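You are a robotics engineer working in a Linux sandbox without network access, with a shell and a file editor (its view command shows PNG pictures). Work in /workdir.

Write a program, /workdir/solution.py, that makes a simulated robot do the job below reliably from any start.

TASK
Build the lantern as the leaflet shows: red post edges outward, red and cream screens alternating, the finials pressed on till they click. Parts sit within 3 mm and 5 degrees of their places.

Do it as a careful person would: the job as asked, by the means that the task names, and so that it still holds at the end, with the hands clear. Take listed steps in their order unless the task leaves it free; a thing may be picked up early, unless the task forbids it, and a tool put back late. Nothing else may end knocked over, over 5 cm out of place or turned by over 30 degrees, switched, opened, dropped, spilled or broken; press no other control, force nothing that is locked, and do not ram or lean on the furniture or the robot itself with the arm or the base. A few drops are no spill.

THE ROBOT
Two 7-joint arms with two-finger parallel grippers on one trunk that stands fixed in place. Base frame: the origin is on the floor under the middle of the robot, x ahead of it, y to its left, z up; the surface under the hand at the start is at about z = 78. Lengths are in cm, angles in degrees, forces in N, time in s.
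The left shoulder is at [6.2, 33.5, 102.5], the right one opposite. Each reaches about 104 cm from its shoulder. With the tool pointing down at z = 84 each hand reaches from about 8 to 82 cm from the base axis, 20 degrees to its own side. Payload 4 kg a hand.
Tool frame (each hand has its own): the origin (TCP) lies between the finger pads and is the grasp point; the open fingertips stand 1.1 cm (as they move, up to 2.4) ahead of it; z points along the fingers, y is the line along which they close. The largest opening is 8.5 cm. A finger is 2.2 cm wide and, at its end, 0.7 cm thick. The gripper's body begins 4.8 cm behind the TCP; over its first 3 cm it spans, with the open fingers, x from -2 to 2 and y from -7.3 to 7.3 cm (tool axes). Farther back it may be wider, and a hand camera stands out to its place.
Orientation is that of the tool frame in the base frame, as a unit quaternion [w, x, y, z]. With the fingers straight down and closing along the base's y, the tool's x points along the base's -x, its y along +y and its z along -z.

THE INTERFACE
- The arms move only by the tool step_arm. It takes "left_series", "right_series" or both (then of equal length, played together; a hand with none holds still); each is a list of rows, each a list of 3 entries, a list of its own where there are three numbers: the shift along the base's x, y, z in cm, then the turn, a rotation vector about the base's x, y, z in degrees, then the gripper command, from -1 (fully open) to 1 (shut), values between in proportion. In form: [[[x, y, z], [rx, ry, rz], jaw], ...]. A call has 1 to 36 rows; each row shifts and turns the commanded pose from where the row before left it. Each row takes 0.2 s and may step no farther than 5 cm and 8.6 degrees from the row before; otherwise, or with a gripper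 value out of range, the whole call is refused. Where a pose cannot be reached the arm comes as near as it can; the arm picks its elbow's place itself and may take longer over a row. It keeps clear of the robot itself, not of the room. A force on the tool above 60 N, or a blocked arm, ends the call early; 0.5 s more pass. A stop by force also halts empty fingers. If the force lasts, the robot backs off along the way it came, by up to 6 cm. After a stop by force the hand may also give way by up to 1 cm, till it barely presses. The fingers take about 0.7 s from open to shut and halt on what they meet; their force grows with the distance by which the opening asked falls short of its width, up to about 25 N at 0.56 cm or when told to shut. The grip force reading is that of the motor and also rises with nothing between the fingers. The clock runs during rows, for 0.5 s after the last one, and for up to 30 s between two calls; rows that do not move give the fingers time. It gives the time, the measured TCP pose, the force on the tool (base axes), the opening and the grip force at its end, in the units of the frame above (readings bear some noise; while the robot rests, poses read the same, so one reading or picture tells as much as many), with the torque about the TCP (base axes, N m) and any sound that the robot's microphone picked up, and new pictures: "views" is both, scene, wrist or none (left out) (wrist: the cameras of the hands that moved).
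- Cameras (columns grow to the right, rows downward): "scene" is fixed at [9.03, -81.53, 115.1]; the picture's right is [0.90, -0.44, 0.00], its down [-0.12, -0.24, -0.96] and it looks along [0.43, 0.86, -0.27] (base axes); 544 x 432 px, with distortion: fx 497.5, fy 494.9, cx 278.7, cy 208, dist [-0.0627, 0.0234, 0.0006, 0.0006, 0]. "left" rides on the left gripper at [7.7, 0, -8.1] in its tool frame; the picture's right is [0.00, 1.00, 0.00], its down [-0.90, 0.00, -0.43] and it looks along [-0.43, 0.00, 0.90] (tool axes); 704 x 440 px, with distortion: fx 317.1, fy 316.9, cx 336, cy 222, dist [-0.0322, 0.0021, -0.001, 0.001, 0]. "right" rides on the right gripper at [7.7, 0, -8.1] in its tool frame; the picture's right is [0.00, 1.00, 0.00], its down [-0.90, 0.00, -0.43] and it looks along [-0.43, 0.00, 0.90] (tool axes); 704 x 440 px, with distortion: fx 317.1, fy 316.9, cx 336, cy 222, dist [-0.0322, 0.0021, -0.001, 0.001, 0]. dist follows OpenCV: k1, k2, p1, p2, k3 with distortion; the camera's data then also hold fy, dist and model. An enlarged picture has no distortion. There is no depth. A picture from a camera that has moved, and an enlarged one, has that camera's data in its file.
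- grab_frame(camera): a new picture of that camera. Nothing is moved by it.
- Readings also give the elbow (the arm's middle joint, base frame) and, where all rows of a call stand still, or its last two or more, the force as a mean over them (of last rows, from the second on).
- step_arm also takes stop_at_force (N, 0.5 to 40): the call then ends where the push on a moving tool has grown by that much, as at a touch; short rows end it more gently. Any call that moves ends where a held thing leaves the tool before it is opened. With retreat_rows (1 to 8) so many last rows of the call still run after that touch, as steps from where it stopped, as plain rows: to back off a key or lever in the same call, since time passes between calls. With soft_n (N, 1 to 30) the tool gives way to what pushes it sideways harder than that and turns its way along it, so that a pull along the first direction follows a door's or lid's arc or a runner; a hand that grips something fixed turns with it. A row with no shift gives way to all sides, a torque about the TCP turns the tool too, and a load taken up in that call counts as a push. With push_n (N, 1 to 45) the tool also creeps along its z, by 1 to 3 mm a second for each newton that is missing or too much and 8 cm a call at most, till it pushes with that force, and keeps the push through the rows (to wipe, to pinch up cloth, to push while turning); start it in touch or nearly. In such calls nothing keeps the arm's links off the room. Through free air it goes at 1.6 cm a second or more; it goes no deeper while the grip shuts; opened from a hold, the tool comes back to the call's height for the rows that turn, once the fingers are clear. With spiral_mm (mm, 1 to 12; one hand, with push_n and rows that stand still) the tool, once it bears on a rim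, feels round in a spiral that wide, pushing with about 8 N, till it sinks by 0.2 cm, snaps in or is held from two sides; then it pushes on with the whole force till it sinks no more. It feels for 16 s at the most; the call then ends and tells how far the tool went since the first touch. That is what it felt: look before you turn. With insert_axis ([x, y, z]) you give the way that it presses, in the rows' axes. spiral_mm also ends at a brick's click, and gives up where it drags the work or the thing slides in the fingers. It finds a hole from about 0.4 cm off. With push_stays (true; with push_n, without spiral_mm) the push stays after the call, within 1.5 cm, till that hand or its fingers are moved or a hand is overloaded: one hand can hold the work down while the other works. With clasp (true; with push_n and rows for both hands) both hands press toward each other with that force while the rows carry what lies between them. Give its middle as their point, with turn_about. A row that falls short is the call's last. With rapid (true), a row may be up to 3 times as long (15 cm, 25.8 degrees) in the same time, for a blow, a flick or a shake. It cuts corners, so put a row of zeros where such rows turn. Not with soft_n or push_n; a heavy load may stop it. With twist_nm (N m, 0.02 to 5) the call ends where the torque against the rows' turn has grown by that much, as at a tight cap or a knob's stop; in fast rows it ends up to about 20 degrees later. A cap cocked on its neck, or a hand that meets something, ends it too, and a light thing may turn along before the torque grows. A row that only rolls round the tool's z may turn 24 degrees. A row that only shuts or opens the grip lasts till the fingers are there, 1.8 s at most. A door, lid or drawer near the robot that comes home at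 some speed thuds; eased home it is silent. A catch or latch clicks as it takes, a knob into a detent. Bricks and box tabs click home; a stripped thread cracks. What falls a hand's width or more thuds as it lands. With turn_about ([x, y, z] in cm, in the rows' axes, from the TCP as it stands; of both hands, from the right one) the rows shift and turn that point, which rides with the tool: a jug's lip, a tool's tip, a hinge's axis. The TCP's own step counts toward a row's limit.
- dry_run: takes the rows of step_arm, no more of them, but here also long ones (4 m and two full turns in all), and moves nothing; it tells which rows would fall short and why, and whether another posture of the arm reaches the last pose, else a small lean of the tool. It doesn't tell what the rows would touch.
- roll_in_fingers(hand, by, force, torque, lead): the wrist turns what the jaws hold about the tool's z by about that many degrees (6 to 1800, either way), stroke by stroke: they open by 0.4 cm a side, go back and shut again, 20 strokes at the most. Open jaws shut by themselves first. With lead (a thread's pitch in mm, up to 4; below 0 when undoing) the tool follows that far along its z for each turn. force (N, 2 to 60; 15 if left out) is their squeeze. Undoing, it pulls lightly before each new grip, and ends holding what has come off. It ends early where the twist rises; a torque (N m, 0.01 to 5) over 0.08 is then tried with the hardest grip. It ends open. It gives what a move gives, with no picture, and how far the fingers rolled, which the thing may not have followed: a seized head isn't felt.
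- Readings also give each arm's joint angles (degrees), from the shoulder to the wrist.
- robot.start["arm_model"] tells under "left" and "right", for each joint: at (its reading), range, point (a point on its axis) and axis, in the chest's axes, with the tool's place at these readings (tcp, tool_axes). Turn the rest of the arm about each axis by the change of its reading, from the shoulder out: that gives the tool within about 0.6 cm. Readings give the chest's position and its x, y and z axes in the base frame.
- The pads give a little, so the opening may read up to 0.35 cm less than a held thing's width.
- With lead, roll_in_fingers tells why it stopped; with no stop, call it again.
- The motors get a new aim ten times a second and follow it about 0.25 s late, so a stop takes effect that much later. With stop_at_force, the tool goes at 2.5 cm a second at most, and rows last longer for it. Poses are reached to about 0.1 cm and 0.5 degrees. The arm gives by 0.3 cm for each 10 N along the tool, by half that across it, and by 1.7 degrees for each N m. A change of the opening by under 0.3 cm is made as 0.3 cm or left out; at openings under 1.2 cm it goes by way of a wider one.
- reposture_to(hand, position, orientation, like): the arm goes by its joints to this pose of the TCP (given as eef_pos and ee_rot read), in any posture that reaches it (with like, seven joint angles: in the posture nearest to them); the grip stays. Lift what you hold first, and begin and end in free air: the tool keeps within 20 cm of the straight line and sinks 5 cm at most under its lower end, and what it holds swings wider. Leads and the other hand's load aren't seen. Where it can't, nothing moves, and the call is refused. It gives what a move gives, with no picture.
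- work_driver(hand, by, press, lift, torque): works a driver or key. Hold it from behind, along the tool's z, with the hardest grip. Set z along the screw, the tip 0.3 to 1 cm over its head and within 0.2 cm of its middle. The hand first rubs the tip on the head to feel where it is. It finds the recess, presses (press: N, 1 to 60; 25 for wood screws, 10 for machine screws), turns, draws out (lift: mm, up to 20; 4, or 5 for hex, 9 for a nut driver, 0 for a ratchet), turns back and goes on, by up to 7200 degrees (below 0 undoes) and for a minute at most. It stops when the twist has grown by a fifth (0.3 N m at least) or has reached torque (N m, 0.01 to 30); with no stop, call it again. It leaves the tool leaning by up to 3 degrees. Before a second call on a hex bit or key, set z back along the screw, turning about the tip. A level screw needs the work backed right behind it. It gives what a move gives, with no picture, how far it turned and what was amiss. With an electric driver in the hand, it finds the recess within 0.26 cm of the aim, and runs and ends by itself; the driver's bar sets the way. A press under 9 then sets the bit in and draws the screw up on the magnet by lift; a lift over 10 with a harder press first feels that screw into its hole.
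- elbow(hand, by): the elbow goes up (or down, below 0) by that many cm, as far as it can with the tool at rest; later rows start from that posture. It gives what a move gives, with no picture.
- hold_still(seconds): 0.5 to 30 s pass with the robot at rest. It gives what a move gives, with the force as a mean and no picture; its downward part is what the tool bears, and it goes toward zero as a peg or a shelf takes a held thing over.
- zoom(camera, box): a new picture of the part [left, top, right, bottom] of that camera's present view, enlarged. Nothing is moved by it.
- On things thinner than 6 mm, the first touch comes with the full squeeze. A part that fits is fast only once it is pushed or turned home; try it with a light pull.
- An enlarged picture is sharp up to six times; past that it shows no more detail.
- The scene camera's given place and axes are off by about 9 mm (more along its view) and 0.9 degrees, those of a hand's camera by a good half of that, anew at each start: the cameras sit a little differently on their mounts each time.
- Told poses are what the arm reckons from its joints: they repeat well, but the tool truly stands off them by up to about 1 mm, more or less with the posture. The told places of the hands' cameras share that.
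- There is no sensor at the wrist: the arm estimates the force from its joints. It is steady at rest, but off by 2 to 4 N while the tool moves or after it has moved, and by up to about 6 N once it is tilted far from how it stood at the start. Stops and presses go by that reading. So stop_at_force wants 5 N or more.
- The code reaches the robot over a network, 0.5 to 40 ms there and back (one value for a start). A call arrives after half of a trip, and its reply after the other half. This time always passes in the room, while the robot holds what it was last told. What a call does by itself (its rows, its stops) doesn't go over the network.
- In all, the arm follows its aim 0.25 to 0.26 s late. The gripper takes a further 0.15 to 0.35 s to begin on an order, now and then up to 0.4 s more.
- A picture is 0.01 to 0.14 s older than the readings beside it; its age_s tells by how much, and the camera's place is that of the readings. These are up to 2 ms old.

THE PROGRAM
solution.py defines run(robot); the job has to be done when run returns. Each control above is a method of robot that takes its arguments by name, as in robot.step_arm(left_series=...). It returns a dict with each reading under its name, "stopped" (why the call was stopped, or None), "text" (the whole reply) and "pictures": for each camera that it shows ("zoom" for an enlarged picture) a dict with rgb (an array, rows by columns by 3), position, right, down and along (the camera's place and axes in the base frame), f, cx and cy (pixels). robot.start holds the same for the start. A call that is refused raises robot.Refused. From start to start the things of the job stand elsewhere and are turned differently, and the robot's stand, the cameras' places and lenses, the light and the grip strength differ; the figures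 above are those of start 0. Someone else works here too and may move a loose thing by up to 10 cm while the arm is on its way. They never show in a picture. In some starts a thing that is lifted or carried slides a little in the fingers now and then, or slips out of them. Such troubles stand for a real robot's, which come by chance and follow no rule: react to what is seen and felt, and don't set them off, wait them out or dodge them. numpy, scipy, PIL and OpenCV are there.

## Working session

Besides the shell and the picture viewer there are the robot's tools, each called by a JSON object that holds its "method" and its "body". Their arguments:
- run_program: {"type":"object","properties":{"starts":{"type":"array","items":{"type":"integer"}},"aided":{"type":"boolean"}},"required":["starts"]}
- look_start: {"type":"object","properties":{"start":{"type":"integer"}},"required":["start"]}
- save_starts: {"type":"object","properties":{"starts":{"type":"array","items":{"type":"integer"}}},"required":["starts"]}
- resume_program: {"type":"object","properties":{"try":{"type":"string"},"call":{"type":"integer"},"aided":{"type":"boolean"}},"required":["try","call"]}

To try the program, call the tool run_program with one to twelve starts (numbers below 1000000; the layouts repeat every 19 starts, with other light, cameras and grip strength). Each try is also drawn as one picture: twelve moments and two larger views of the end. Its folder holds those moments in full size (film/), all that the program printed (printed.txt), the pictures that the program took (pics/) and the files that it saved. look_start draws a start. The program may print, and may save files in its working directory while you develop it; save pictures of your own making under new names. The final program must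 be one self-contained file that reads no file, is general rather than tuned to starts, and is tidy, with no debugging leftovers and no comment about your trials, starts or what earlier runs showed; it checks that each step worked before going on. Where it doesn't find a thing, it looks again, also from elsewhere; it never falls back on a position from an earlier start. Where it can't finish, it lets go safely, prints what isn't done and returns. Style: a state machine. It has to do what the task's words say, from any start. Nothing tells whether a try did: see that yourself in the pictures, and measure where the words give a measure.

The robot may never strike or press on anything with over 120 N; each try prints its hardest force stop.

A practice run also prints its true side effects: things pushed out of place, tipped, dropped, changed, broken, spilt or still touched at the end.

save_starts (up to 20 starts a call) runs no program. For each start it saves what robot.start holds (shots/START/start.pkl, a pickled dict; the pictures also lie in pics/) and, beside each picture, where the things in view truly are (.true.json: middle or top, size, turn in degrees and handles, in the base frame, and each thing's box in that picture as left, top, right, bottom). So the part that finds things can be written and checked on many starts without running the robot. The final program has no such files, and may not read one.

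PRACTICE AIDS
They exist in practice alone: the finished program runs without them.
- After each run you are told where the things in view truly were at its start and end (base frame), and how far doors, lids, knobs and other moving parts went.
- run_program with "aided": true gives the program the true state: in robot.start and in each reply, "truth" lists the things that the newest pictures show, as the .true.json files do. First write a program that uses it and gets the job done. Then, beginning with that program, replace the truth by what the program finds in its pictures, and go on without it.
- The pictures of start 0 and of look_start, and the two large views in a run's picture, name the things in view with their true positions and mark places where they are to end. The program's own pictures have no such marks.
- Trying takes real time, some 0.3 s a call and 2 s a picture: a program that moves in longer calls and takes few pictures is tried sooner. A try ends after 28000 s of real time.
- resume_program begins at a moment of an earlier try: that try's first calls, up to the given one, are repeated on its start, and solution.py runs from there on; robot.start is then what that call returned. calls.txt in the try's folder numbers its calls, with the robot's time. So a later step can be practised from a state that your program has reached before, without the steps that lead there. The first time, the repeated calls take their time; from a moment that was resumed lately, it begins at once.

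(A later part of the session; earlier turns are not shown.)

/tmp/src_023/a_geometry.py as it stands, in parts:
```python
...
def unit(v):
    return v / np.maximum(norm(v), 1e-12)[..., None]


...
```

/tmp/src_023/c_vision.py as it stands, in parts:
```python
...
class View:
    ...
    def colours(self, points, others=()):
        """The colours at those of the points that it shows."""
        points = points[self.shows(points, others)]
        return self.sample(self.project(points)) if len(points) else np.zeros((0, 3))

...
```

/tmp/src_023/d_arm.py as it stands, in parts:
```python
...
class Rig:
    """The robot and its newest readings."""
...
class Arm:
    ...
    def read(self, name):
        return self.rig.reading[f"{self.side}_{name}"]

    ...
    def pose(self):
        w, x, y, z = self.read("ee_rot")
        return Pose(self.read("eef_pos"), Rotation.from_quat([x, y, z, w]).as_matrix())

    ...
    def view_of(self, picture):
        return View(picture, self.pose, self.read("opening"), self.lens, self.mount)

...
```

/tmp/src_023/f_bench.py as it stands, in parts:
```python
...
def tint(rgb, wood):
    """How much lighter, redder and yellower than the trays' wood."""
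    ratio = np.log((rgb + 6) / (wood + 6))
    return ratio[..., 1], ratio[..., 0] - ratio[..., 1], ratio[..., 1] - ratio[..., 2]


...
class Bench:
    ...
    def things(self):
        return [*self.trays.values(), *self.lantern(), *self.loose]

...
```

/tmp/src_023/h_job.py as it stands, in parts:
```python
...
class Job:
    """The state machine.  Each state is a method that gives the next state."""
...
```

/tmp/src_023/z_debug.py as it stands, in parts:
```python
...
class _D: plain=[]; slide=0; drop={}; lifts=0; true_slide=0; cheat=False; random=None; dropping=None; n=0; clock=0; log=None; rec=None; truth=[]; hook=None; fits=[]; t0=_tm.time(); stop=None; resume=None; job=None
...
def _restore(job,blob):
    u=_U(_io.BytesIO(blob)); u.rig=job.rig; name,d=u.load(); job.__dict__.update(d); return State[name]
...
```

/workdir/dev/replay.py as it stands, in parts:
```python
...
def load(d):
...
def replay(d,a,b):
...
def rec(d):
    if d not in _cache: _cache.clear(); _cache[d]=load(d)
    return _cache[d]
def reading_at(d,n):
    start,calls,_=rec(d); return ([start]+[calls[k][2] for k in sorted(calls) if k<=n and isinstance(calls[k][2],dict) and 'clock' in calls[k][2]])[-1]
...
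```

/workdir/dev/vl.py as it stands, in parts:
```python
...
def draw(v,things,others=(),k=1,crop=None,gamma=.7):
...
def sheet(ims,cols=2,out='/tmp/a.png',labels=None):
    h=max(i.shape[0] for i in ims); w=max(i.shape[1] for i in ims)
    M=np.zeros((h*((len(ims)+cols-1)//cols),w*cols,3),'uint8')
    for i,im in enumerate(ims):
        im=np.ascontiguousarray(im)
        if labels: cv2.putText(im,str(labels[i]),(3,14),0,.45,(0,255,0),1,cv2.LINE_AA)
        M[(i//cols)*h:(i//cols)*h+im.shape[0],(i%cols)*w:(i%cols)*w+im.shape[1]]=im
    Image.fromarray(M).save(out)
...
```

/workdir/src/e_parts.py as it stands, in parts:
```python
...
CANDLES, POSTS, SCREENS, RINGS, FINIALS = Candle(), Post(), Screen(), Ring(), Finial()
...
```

```bash
cd /workdir; cat > dev/drops.py <<'E'
"""drops.py RUNS... -> /tmp/dr/*.pkl : one file for each injected drop"""
import sys,os,re
exec(open('/workdir/dev/replay.py').read().split("if __name__")[0]); exec('_cache={}'+open('/workdir/dev/replay.py').read().split("_cache={}")[1])
os.makedirs('/tmp/dr',exist_ok=True)
for d in sys.argv[1:]:
    log=open('/workdir/runs/%s/log.txt'%d).read(); start,calls,states=rec(d)
    for m in re.finditer(r'DROPPED (\w+) (\d+) \[(.*?)\].*?LOOKED (\d+)',log,re.S):
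        kind,a,b=m[1],int(m[2]),int(m[4]); src=np.array(m[3].split(),float)
        blob=[s for s in states if s[0]<=a][-1][1]
        pics=[(calls[n][1]['camera'],reading_at(d,n),calls[n][2]) for n in range(a,b+1) if calls[n][0]=='grab_frame']
        T={}
        for _,_,r in pics:
            for t in r.get('truth') or []:
                if kind in t['name']: T[tuple(np.round(t['centre'],0))]=t
        odd=[t for t in T.values() if (t.get('tilt') or 0)>2.5 or abs(t['centre'][2]-{'post':86.75,'screen':84.7,'ring':80.5}[kind])>.3]
        print(d,kind,a,src,[(t['name'],t['centre'],t.get('yaw'),t.get('tilt')) for t in odd])
        pickle.dump((d,kind,a,src,blob,pics,odd),open('/tmp/dr/%s_%d.pkl'%(d,a),'wb'))
print(odd[:1] or list(T.values())[:1])
E
OMP_NUM_THREADS=1 python3 dev/drops.py $(cd runs; ls -d 018_*) 2>&1 | cut -c1-260
```

```text
018_start1 post 58 [56.26 28.18 86.67] []
018_start1 post 77 [53.99 14.44 86.67] []
018_start1 post 96 [60.89 13.31 86.65] []
018_start1 screen 117 [ 57.98 -28.79  84.71] []
018_start1 screen 136 [ 66.38 -39.66  84.72] []
018_start1 screen 155 [ 62.47 -29.04  84.72] []
018_start12 post 58 [47.96 25.13 86.66] [('lantern post', [39.9, 20.8, 80.2], -136.0, 95)]
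018_start12 post 77 [48.05 18.16 86.66] [('lantern post', [39.9, 20.8, 80.2], -136.0, 95)]
018_start12 post 97 [54.87 32.17 86.66] [('lantern post', [39.8, 20.8, 80.1], -135.0, 95), ('lantern post', [39.8, 24.3, 81.5], -125.0, 108)]
018_start12 screen 118 [ 60.83 -19.95  84.71] []
018_start12 screen 137 [ 51.82 -20.    84.73] [('lantern screen', [44.4, -19.8, 81.2], -89.0, 90)]
018_start12 screen 156 [ 51.88 -30.37  84.72] [('lantern screen', [30.2, -9.9, 78.8], -98.0, 93), ('lantern screen', [44.4, -19.8, 81.2], -89.0, 90)]
018_start14 post 58 [47.96 25.15 86.67] [('lantern post', [47.7, 21.1, 88.1], -121.0, 0)]
018_start14 post 77 [54.94 25.16 86.67] [('lantern post', [47.7, 21.1, 88.1], -121.0, 0)]
018_start14 post 97 [54.92 32.11 86.66] [('lantern post', [47.7, 21.1, 88.1], -121.0, 0), ('lantern post', [54.2, 31.1, 86.8], -90.0, 11)]
018_start14 screen 118 [ 56.18 -32.5   84.7 ] [('lantern screen', [56.1, -32.5, 84.7], -91.0, 3)]
018_start14 screen 138 [ 51.66 -32.4   84.71] [('lantern screen', [56.1, -32.5, 84.7], -91.0, 3)]
018_start14 screen 158 [ 51.88 -22.06  84.71] [('lantern screen', [56.1, -32.5, 84.7], -91.0, 3)]
018_start16 post 58 [48.04 25.14 86.66] [('lantern post', [47.7, 23.1, 88.1], -105.0, 0)]
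018_start16 post 77 [55.03 25.12 86.67] [('lantern post', [47.7, 23.1, 88.1], -105.0, 0), ('lantern post', [48.4, 28.2, 81.4], -134.0, 90)]
018_start16 post 97 [48.01 18.16 86.67] [('lantern post', [47.7, 23.1, 88.1], -105.0, 0), ('lantern post', [48.4, 28.2, 81.4], -134.0, 90)]
018_start16 screen 118 [ 51.49 -34.82  84.74] [('lantern screen', [51.7, -45.1, 81.9], 92.0, 95)]
018_start16 screen 137 [ 55.65 -24.32  84.73] [('lantern screen', [51.7, -45.1, 81.9], 92.0, 95)]
018_start16 screen 156 [ 51.16 -24.46  84.73] [('lantern screen', [51.7, -45.1, 81.9], 92.0, 95), ('lantern screen', [60.4, -2.6, 80.1], -62.0, 100)]
018_start18 post 56 [55.12 31.66 86.66] [('lantern post', [61.1, 25.6, 78.9], 156.0, 90)]
018_start18 post 75 [55.23 24.69 86.67] [('lantern post', [48.2, 25.7, 86.8], -89.0, 9), ('lantern post', [61.1, 25.6, 78.9], 156.0, 90), ('lantern post', [52.5, 27.4, 81.3], -21.0, 90)]
018_start18 post 94 [48.15 31.56 86.67] [('lantern post', [61.1, 25.6, 78.9], 156.0, 90), ('lantern post', [52.5, 27.4, 81.3], -20.0, 90)]
018_start18 screen 115 [ 60.66 -32.33  84.72] []
018_start18 screen 134 [ 51.69 -32.79  84.71] [('lantern screen', [35.4, -6.1, 80.9], 41.0, 90)]
018_start18 screen 154 [ 60.12 -21.97  84.71] [('lantern screen', [35.4, -6.1, 80.9], 41.0, 90), ('lantern screen', [66.1, -10.3, 78.2], -16.0, 90)]
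018_start2 post 58 [54.97 25.28 86.67] []
018_start2 post 77 [54.9  32.25 86.66] []
018_start2 post 96 [47.91 32.16 86.66] []
018_start2 screen 117 [ 51.88 -21.1   84.69] []
018_start2 screen 136 [ 60.64 -31.63  84.68] [('lantern screen', [60.9, -30.5, 84.7], -91.0, 3)]
018_start2 screen 156 [ 56.16 -31.55  84.68] [('lantern screen', [57.5, -31.6, 86.0], -92.0, 14), ('lantern screen', [60.9, -30.5, 84.7], -92.0, 3)]
018_start4 post 58 [55.05 25.15 86.66] []
018_start4 post 78 [55.01 18.16 86.66] []
018_start4 post 97 [55.09 32.15 86.66] []
018_start4 screen 118 [ 52.36 -31.37  84.72] []
018_start4 screen 137 [ 52.96 -21.03  84.72] []
018_start4 screen 156 [ 56.87 -31.62  84.71] []
018_start5 post 58 [47.95 18.2  86.66] []
018_start5 post 78 [47.95 25.16 86.66] []
018_start5 post 97 [54.92 25.19 86.67] []
018_start5 screen 118 [ 61.51 -31.55  84.7 ] [('lantern screen', [61.8, -31.5, 84.7], -85.0, 3)]
018_start5 screen 138 [ 57.04 -31.91  84.7 ] [('lantern screen', [40.7, -10.5, 80.6], 22.0, 75), ('lantern screen', [61.8, -31.5, 84.7], -85.0, 3)]
018_start5 screen 158 [ 60.67 -21.22  84.71] [('lantern screen', [40.7, -10.5, 80.6], 22.0, 75), ('lantern screen', [61.8, -31.5, 84.7], -85.0, 3), ('lantern screen', [59.7, -10.2, 81.9], 95.0, 94)]
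018_start5 ring 176 [ 39.7  -28.13  80.5 ] []
018_start7 post 58 [57.02 19.16 86.65] []
018_start7 post 77 [50.31 26.37 86.66] [('lantern post', [40.9, 23.7, 80.4], 105.0, 95)]
018_start7 post 97 [50.04 19.41 86.66] [('lantern post', [40.9, 23.7, 80.4], 105.0, 95)]
018_start7 screen 118 [ 51.68 -34.15  84.71] []
018_start7 screen 137 [ 56.91 -24.13  84.71] [('lantern screen', [65.9, -3.7, 78.2], -24.0, 90)]
018_start7 screen 156 [ 56.15 -34.46  84.69] [('lantern screen', [65.9, -3.7, 78.2], -24.0, 90)]
018_start7 ring 174 [ 39.61 -28.03  80.5 ] []
018_start9 post 56 [54.89 32.04 86.66] [('lantern post', [48.4, 17.4, 86.8], -90.0, 7), ('lantern post', [50.9, 14.3, 81.4], 170.0, 90), ('lantern post', [56.1, 25.8, 86.8], -89.0, 11), ('lantern post', [55.7, 17.1, 86.8], -90.0, 10)]
018_start9 post 76 [47.9  32.04 86.67] [('lantern post', [48.4, 17.4, 86.8], -90.0, 7), ('lantern post', [50.9, 14.3, 81.4], 170.0, 90), ('lantern post', [56.1, 25.8, 86.8], -89.0, 11), ('lantern post', [55.7, 17.1, 86.8], -90.0, 10)]
018_start9 post 96 [47.92 25.06 86.66] [('lantern post', [48.4, 17.4, 86.8], -90.0, 7), ('lantern post', [50.9, 14.3, 81.4], 170.0, 90), ('lantern post', [56.1, 25.8, 86.8], -89.0, 11), ('lantern post', [55.7, 17.1, 86.8], -90.0, 10)]
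018_start9 screen 117 [ 56.32 -21.64  84.71] [('lantern screen', [57.4, -21.9, 85.9], -92.0, 12)]
018_start9 screen 136 [ 56.13 -31.99  84.71] [('lantern screen', [57.4, -21.9, 85.9], -92.0, 12), ('lantern screen', [55.6, -42.6, 81.9], 88.0, 95)]
[{'name': 'lantern screen', 'centre': [57.4, -21.9, 85.9], 'size': [7.0, 0.4, 11.8], 'yaw': -92.0, 'tilt': 12, 'foot_top_z': [80.1, 91.8]}]
```

```bash
cd /workdir; cat > dev/dl.py <<'E'
exec(open('/workdir/dev/replay.py').read().split("if __name__")[0])
def drop(name):
    d,kind,a,src,blob,pics,odd=pickle.load(open('/tmp/dr/%s.pkl'%name,'rb'))
    job=Job.__new__(Job); job.rig=Rig.__new__(Rig); job.rig.reading=pics[0][1]; _restore(job,blob); _D.job=job; views=[]
    for side,reading,r in pics:
        job.rig.reading=reading; p=list(r['pictures'].values())[0]
        v=job.arms[side].view_of(dict(p,rgb=cv2.imdecode(np.frombuffer(p['rgb'],'uint8'),1))); v.truth=r.get('truth'); views.append(v)
    return job,{'post':POSTS,'screen':SCREENS,'ring':RINGS}[kind],src,views,odd
E
cat > /tmp/d1.py <<'E'
exec(open('/workdir/dev/dl.py').read())
ims=[];L=[]
for n in sys.argv[1:]:
    job,kind,src,views,odd=drop(n)
    for v in views: ims.append(cv2.resize(draw(v,[]),None,fx=.9,fy=.9,interpolation=cv2.INTER_AREA)); L.append(n)
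sheet(ims,3,labels=L)
E
rm -f /tmp/a.png; python3 /tmp/d1.py 018_start12_97 018_start18_75 018_start12_156 018_start18_154
```

```text
(no output)
```

View /tmp/a.png

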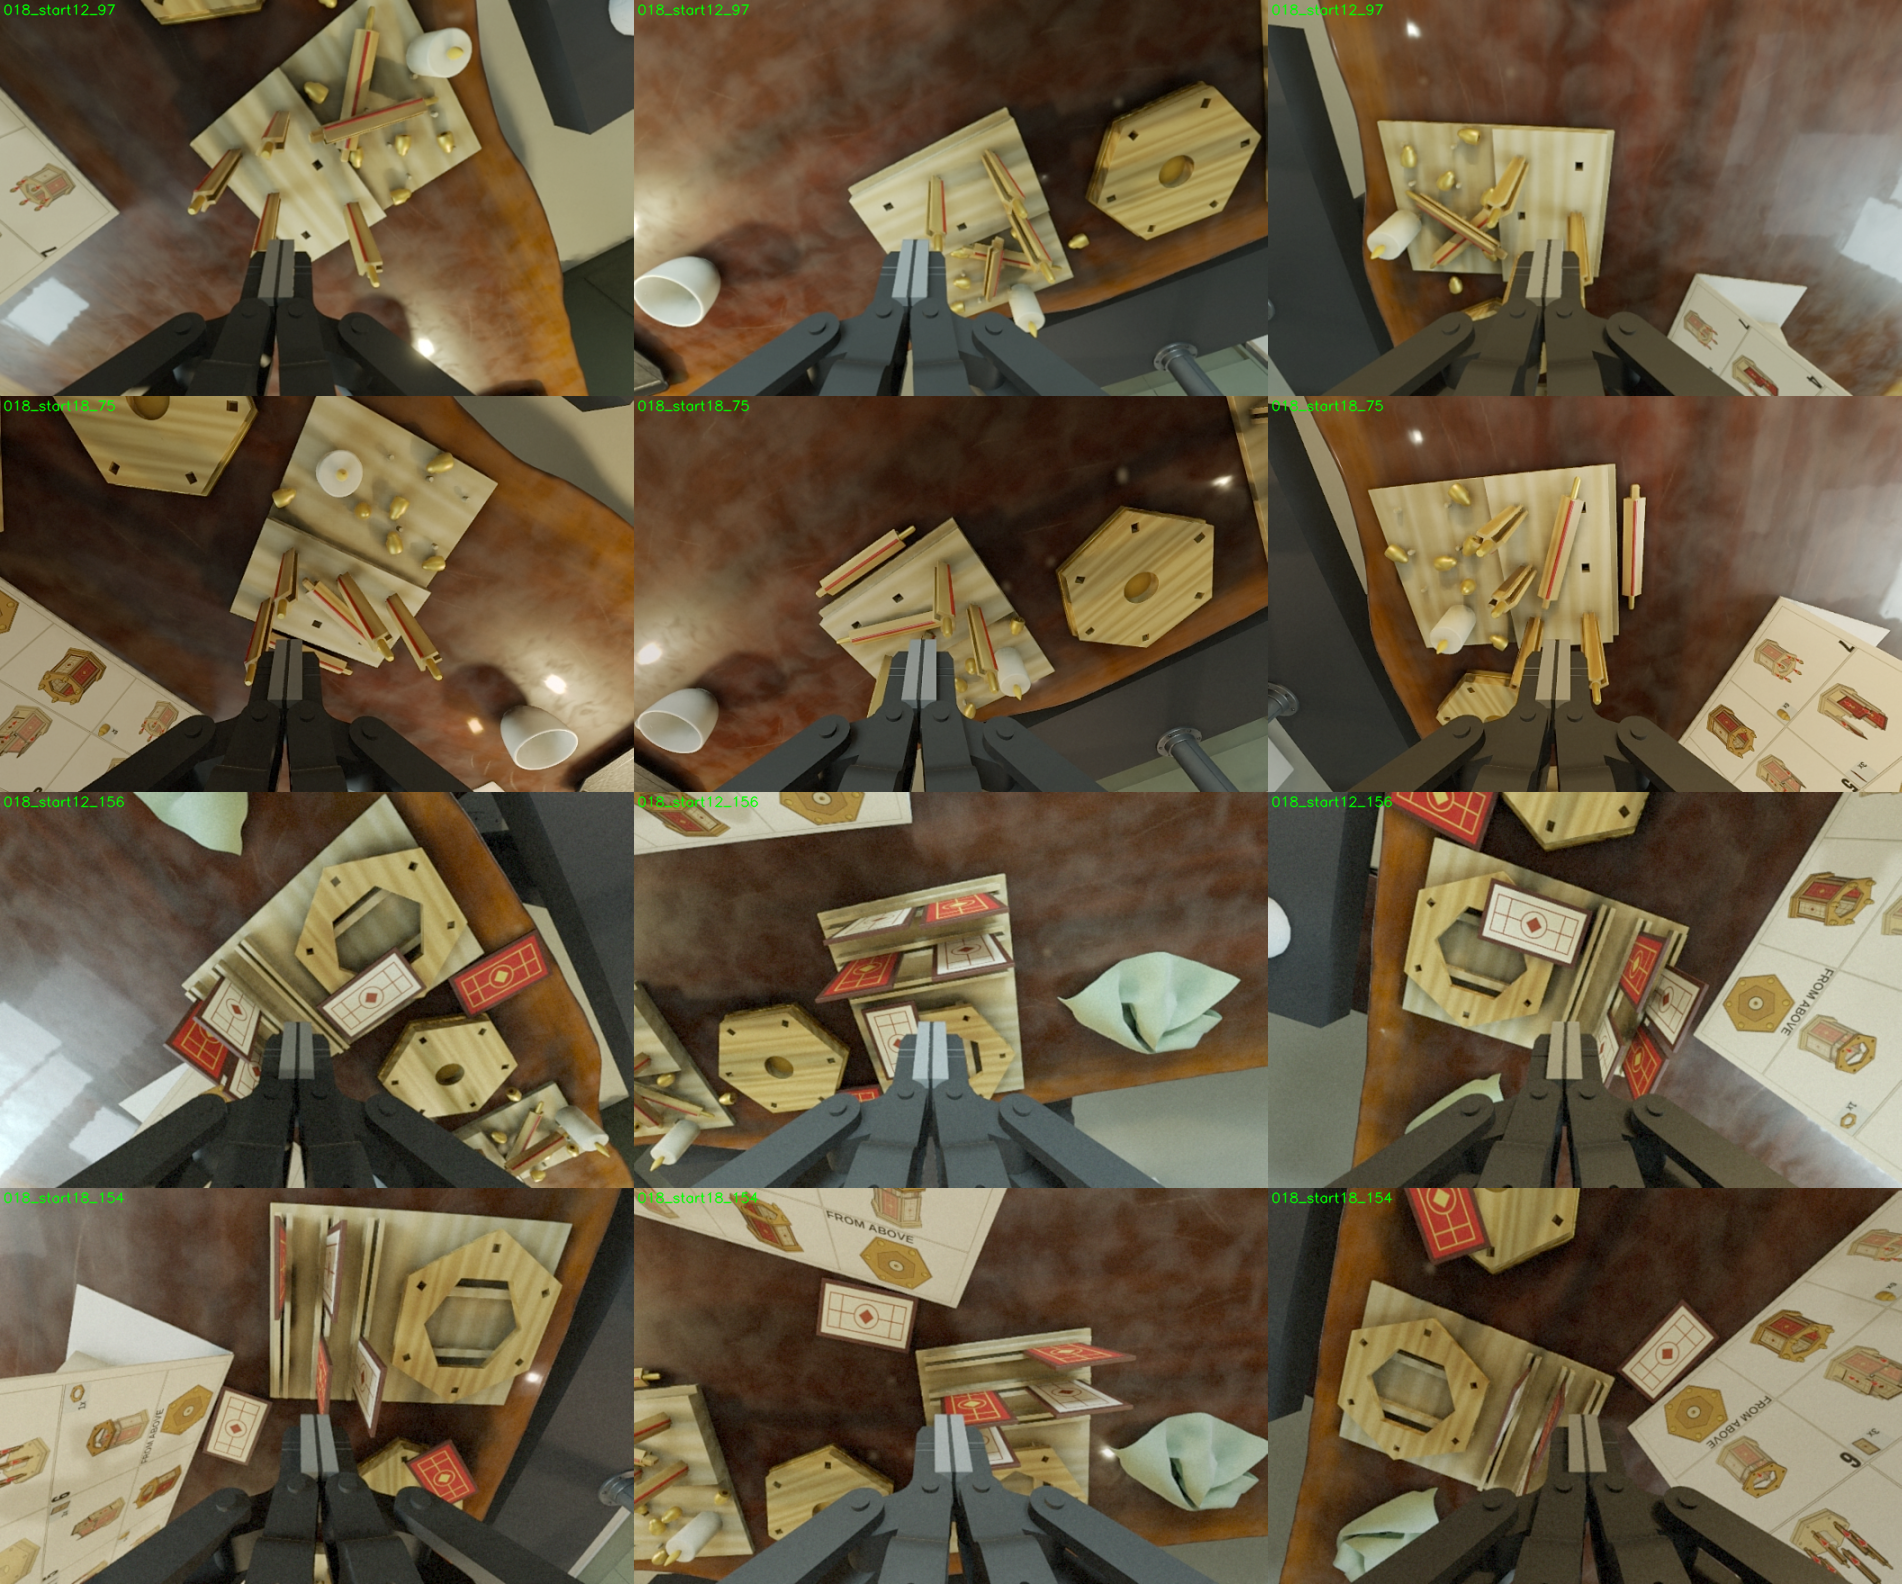

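```bash
cd /workdir; cat > /tmp/d2.py <<'E'
exec(open('/workdir/dev/dl.py').read())
import os
out={}
for f in sorted(os.listdir('/tmp/dr'))[::2]:
    job,kind,src,views,odd=drop(f[:-4]); b=job.bench; wood=job.arm.wood
    for part in b.loose:
        if part.shape is not kind.shape: continue
        others=b.things()
        for v in views:
            if kind is POSTS:
                if unit(v.eye-part.middle)@part.pose.R[:,0]<.3: continue
                sets={'edge':np.linspace([.8,0,1],[.8,0,11],20),'flank':np.vstack([np.linspace([.37,s*.65,1],[.37,s*.65,11],10) for s in(1,-1)])}
            elif kind is SCREENS:
                if abs(unit(v.eye-part.middle)@part.pose.R[:,0])<.3: continue
                sets={part.colour:np.array(list(itertools.product((-.25,.25),np.linspace(-2.5,2.5,9),np.linspace(3,10.6,12)))),'frame':np.array(list(itertools.product((-.25,.25),(-3.2,3.2),np.linspace(3,11,12))))}
            else: continue
            for k,p in sets.items():
                c=v.colours(part.pose@p,others)
                if len(c)>8: out.setdefault(k,[]).append(np.median(np.column_stack(tint(c,wood)),axis=0))
for k,a in out.items(): print(k,len(a),*np.percentile(a,(5,25,50,75,95),axis=0).round(2))
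ims=[];L=[]
for n in '018_start16_77 018_start7_77 018_start9_56 018_start14_97'.split():
    job,kind,src,views,odd=drop(n)
    for v in views: ims.append(draw(v,[],k=1.5,crop=(np.r_[src[:2]-[4,0],81],600,450))); L.append(n)
sheet(ims,3,labels=L)
E
rm -f /tmp/a.png; python3 /tmp/d2.py
```

```text
red 39 [-1.43  0.68 -0.07] [-1.31  0.82  0.03] [-1.18  0.88  0.09] [-1.05  0.92  0.14] [-0.54  1.01  0.17]
frame 75 [-1.77  0.23 -0.18] [-1.6   0.36 -0.15] [-1.44  0.43 -0.08] [-1.13  0.5   0.04] [-0.81  0.62  0.14]
cream 40 [-0.44 -0.04 -0.25] [-0.31  0.04 -0.15] [-0.2   0.07 -0.11] [-0.12  0.1  -0.07] [ 0.18  0.13 -0.03]
edge 38 [-1.54  0.25  0.09] [-1.24  0.5   0.23] [-1.01  0.69  0.25] [-0.79  0.85  0.3 ] [-0.4   1.1   0.42]
flank 37 [-0.67  0.03  0.19] [-0.51  0.11  0.25] [-0.4   0.15  0.29] [-0.3   0.19  0.34] [-0.07  0.25  0.45]
```

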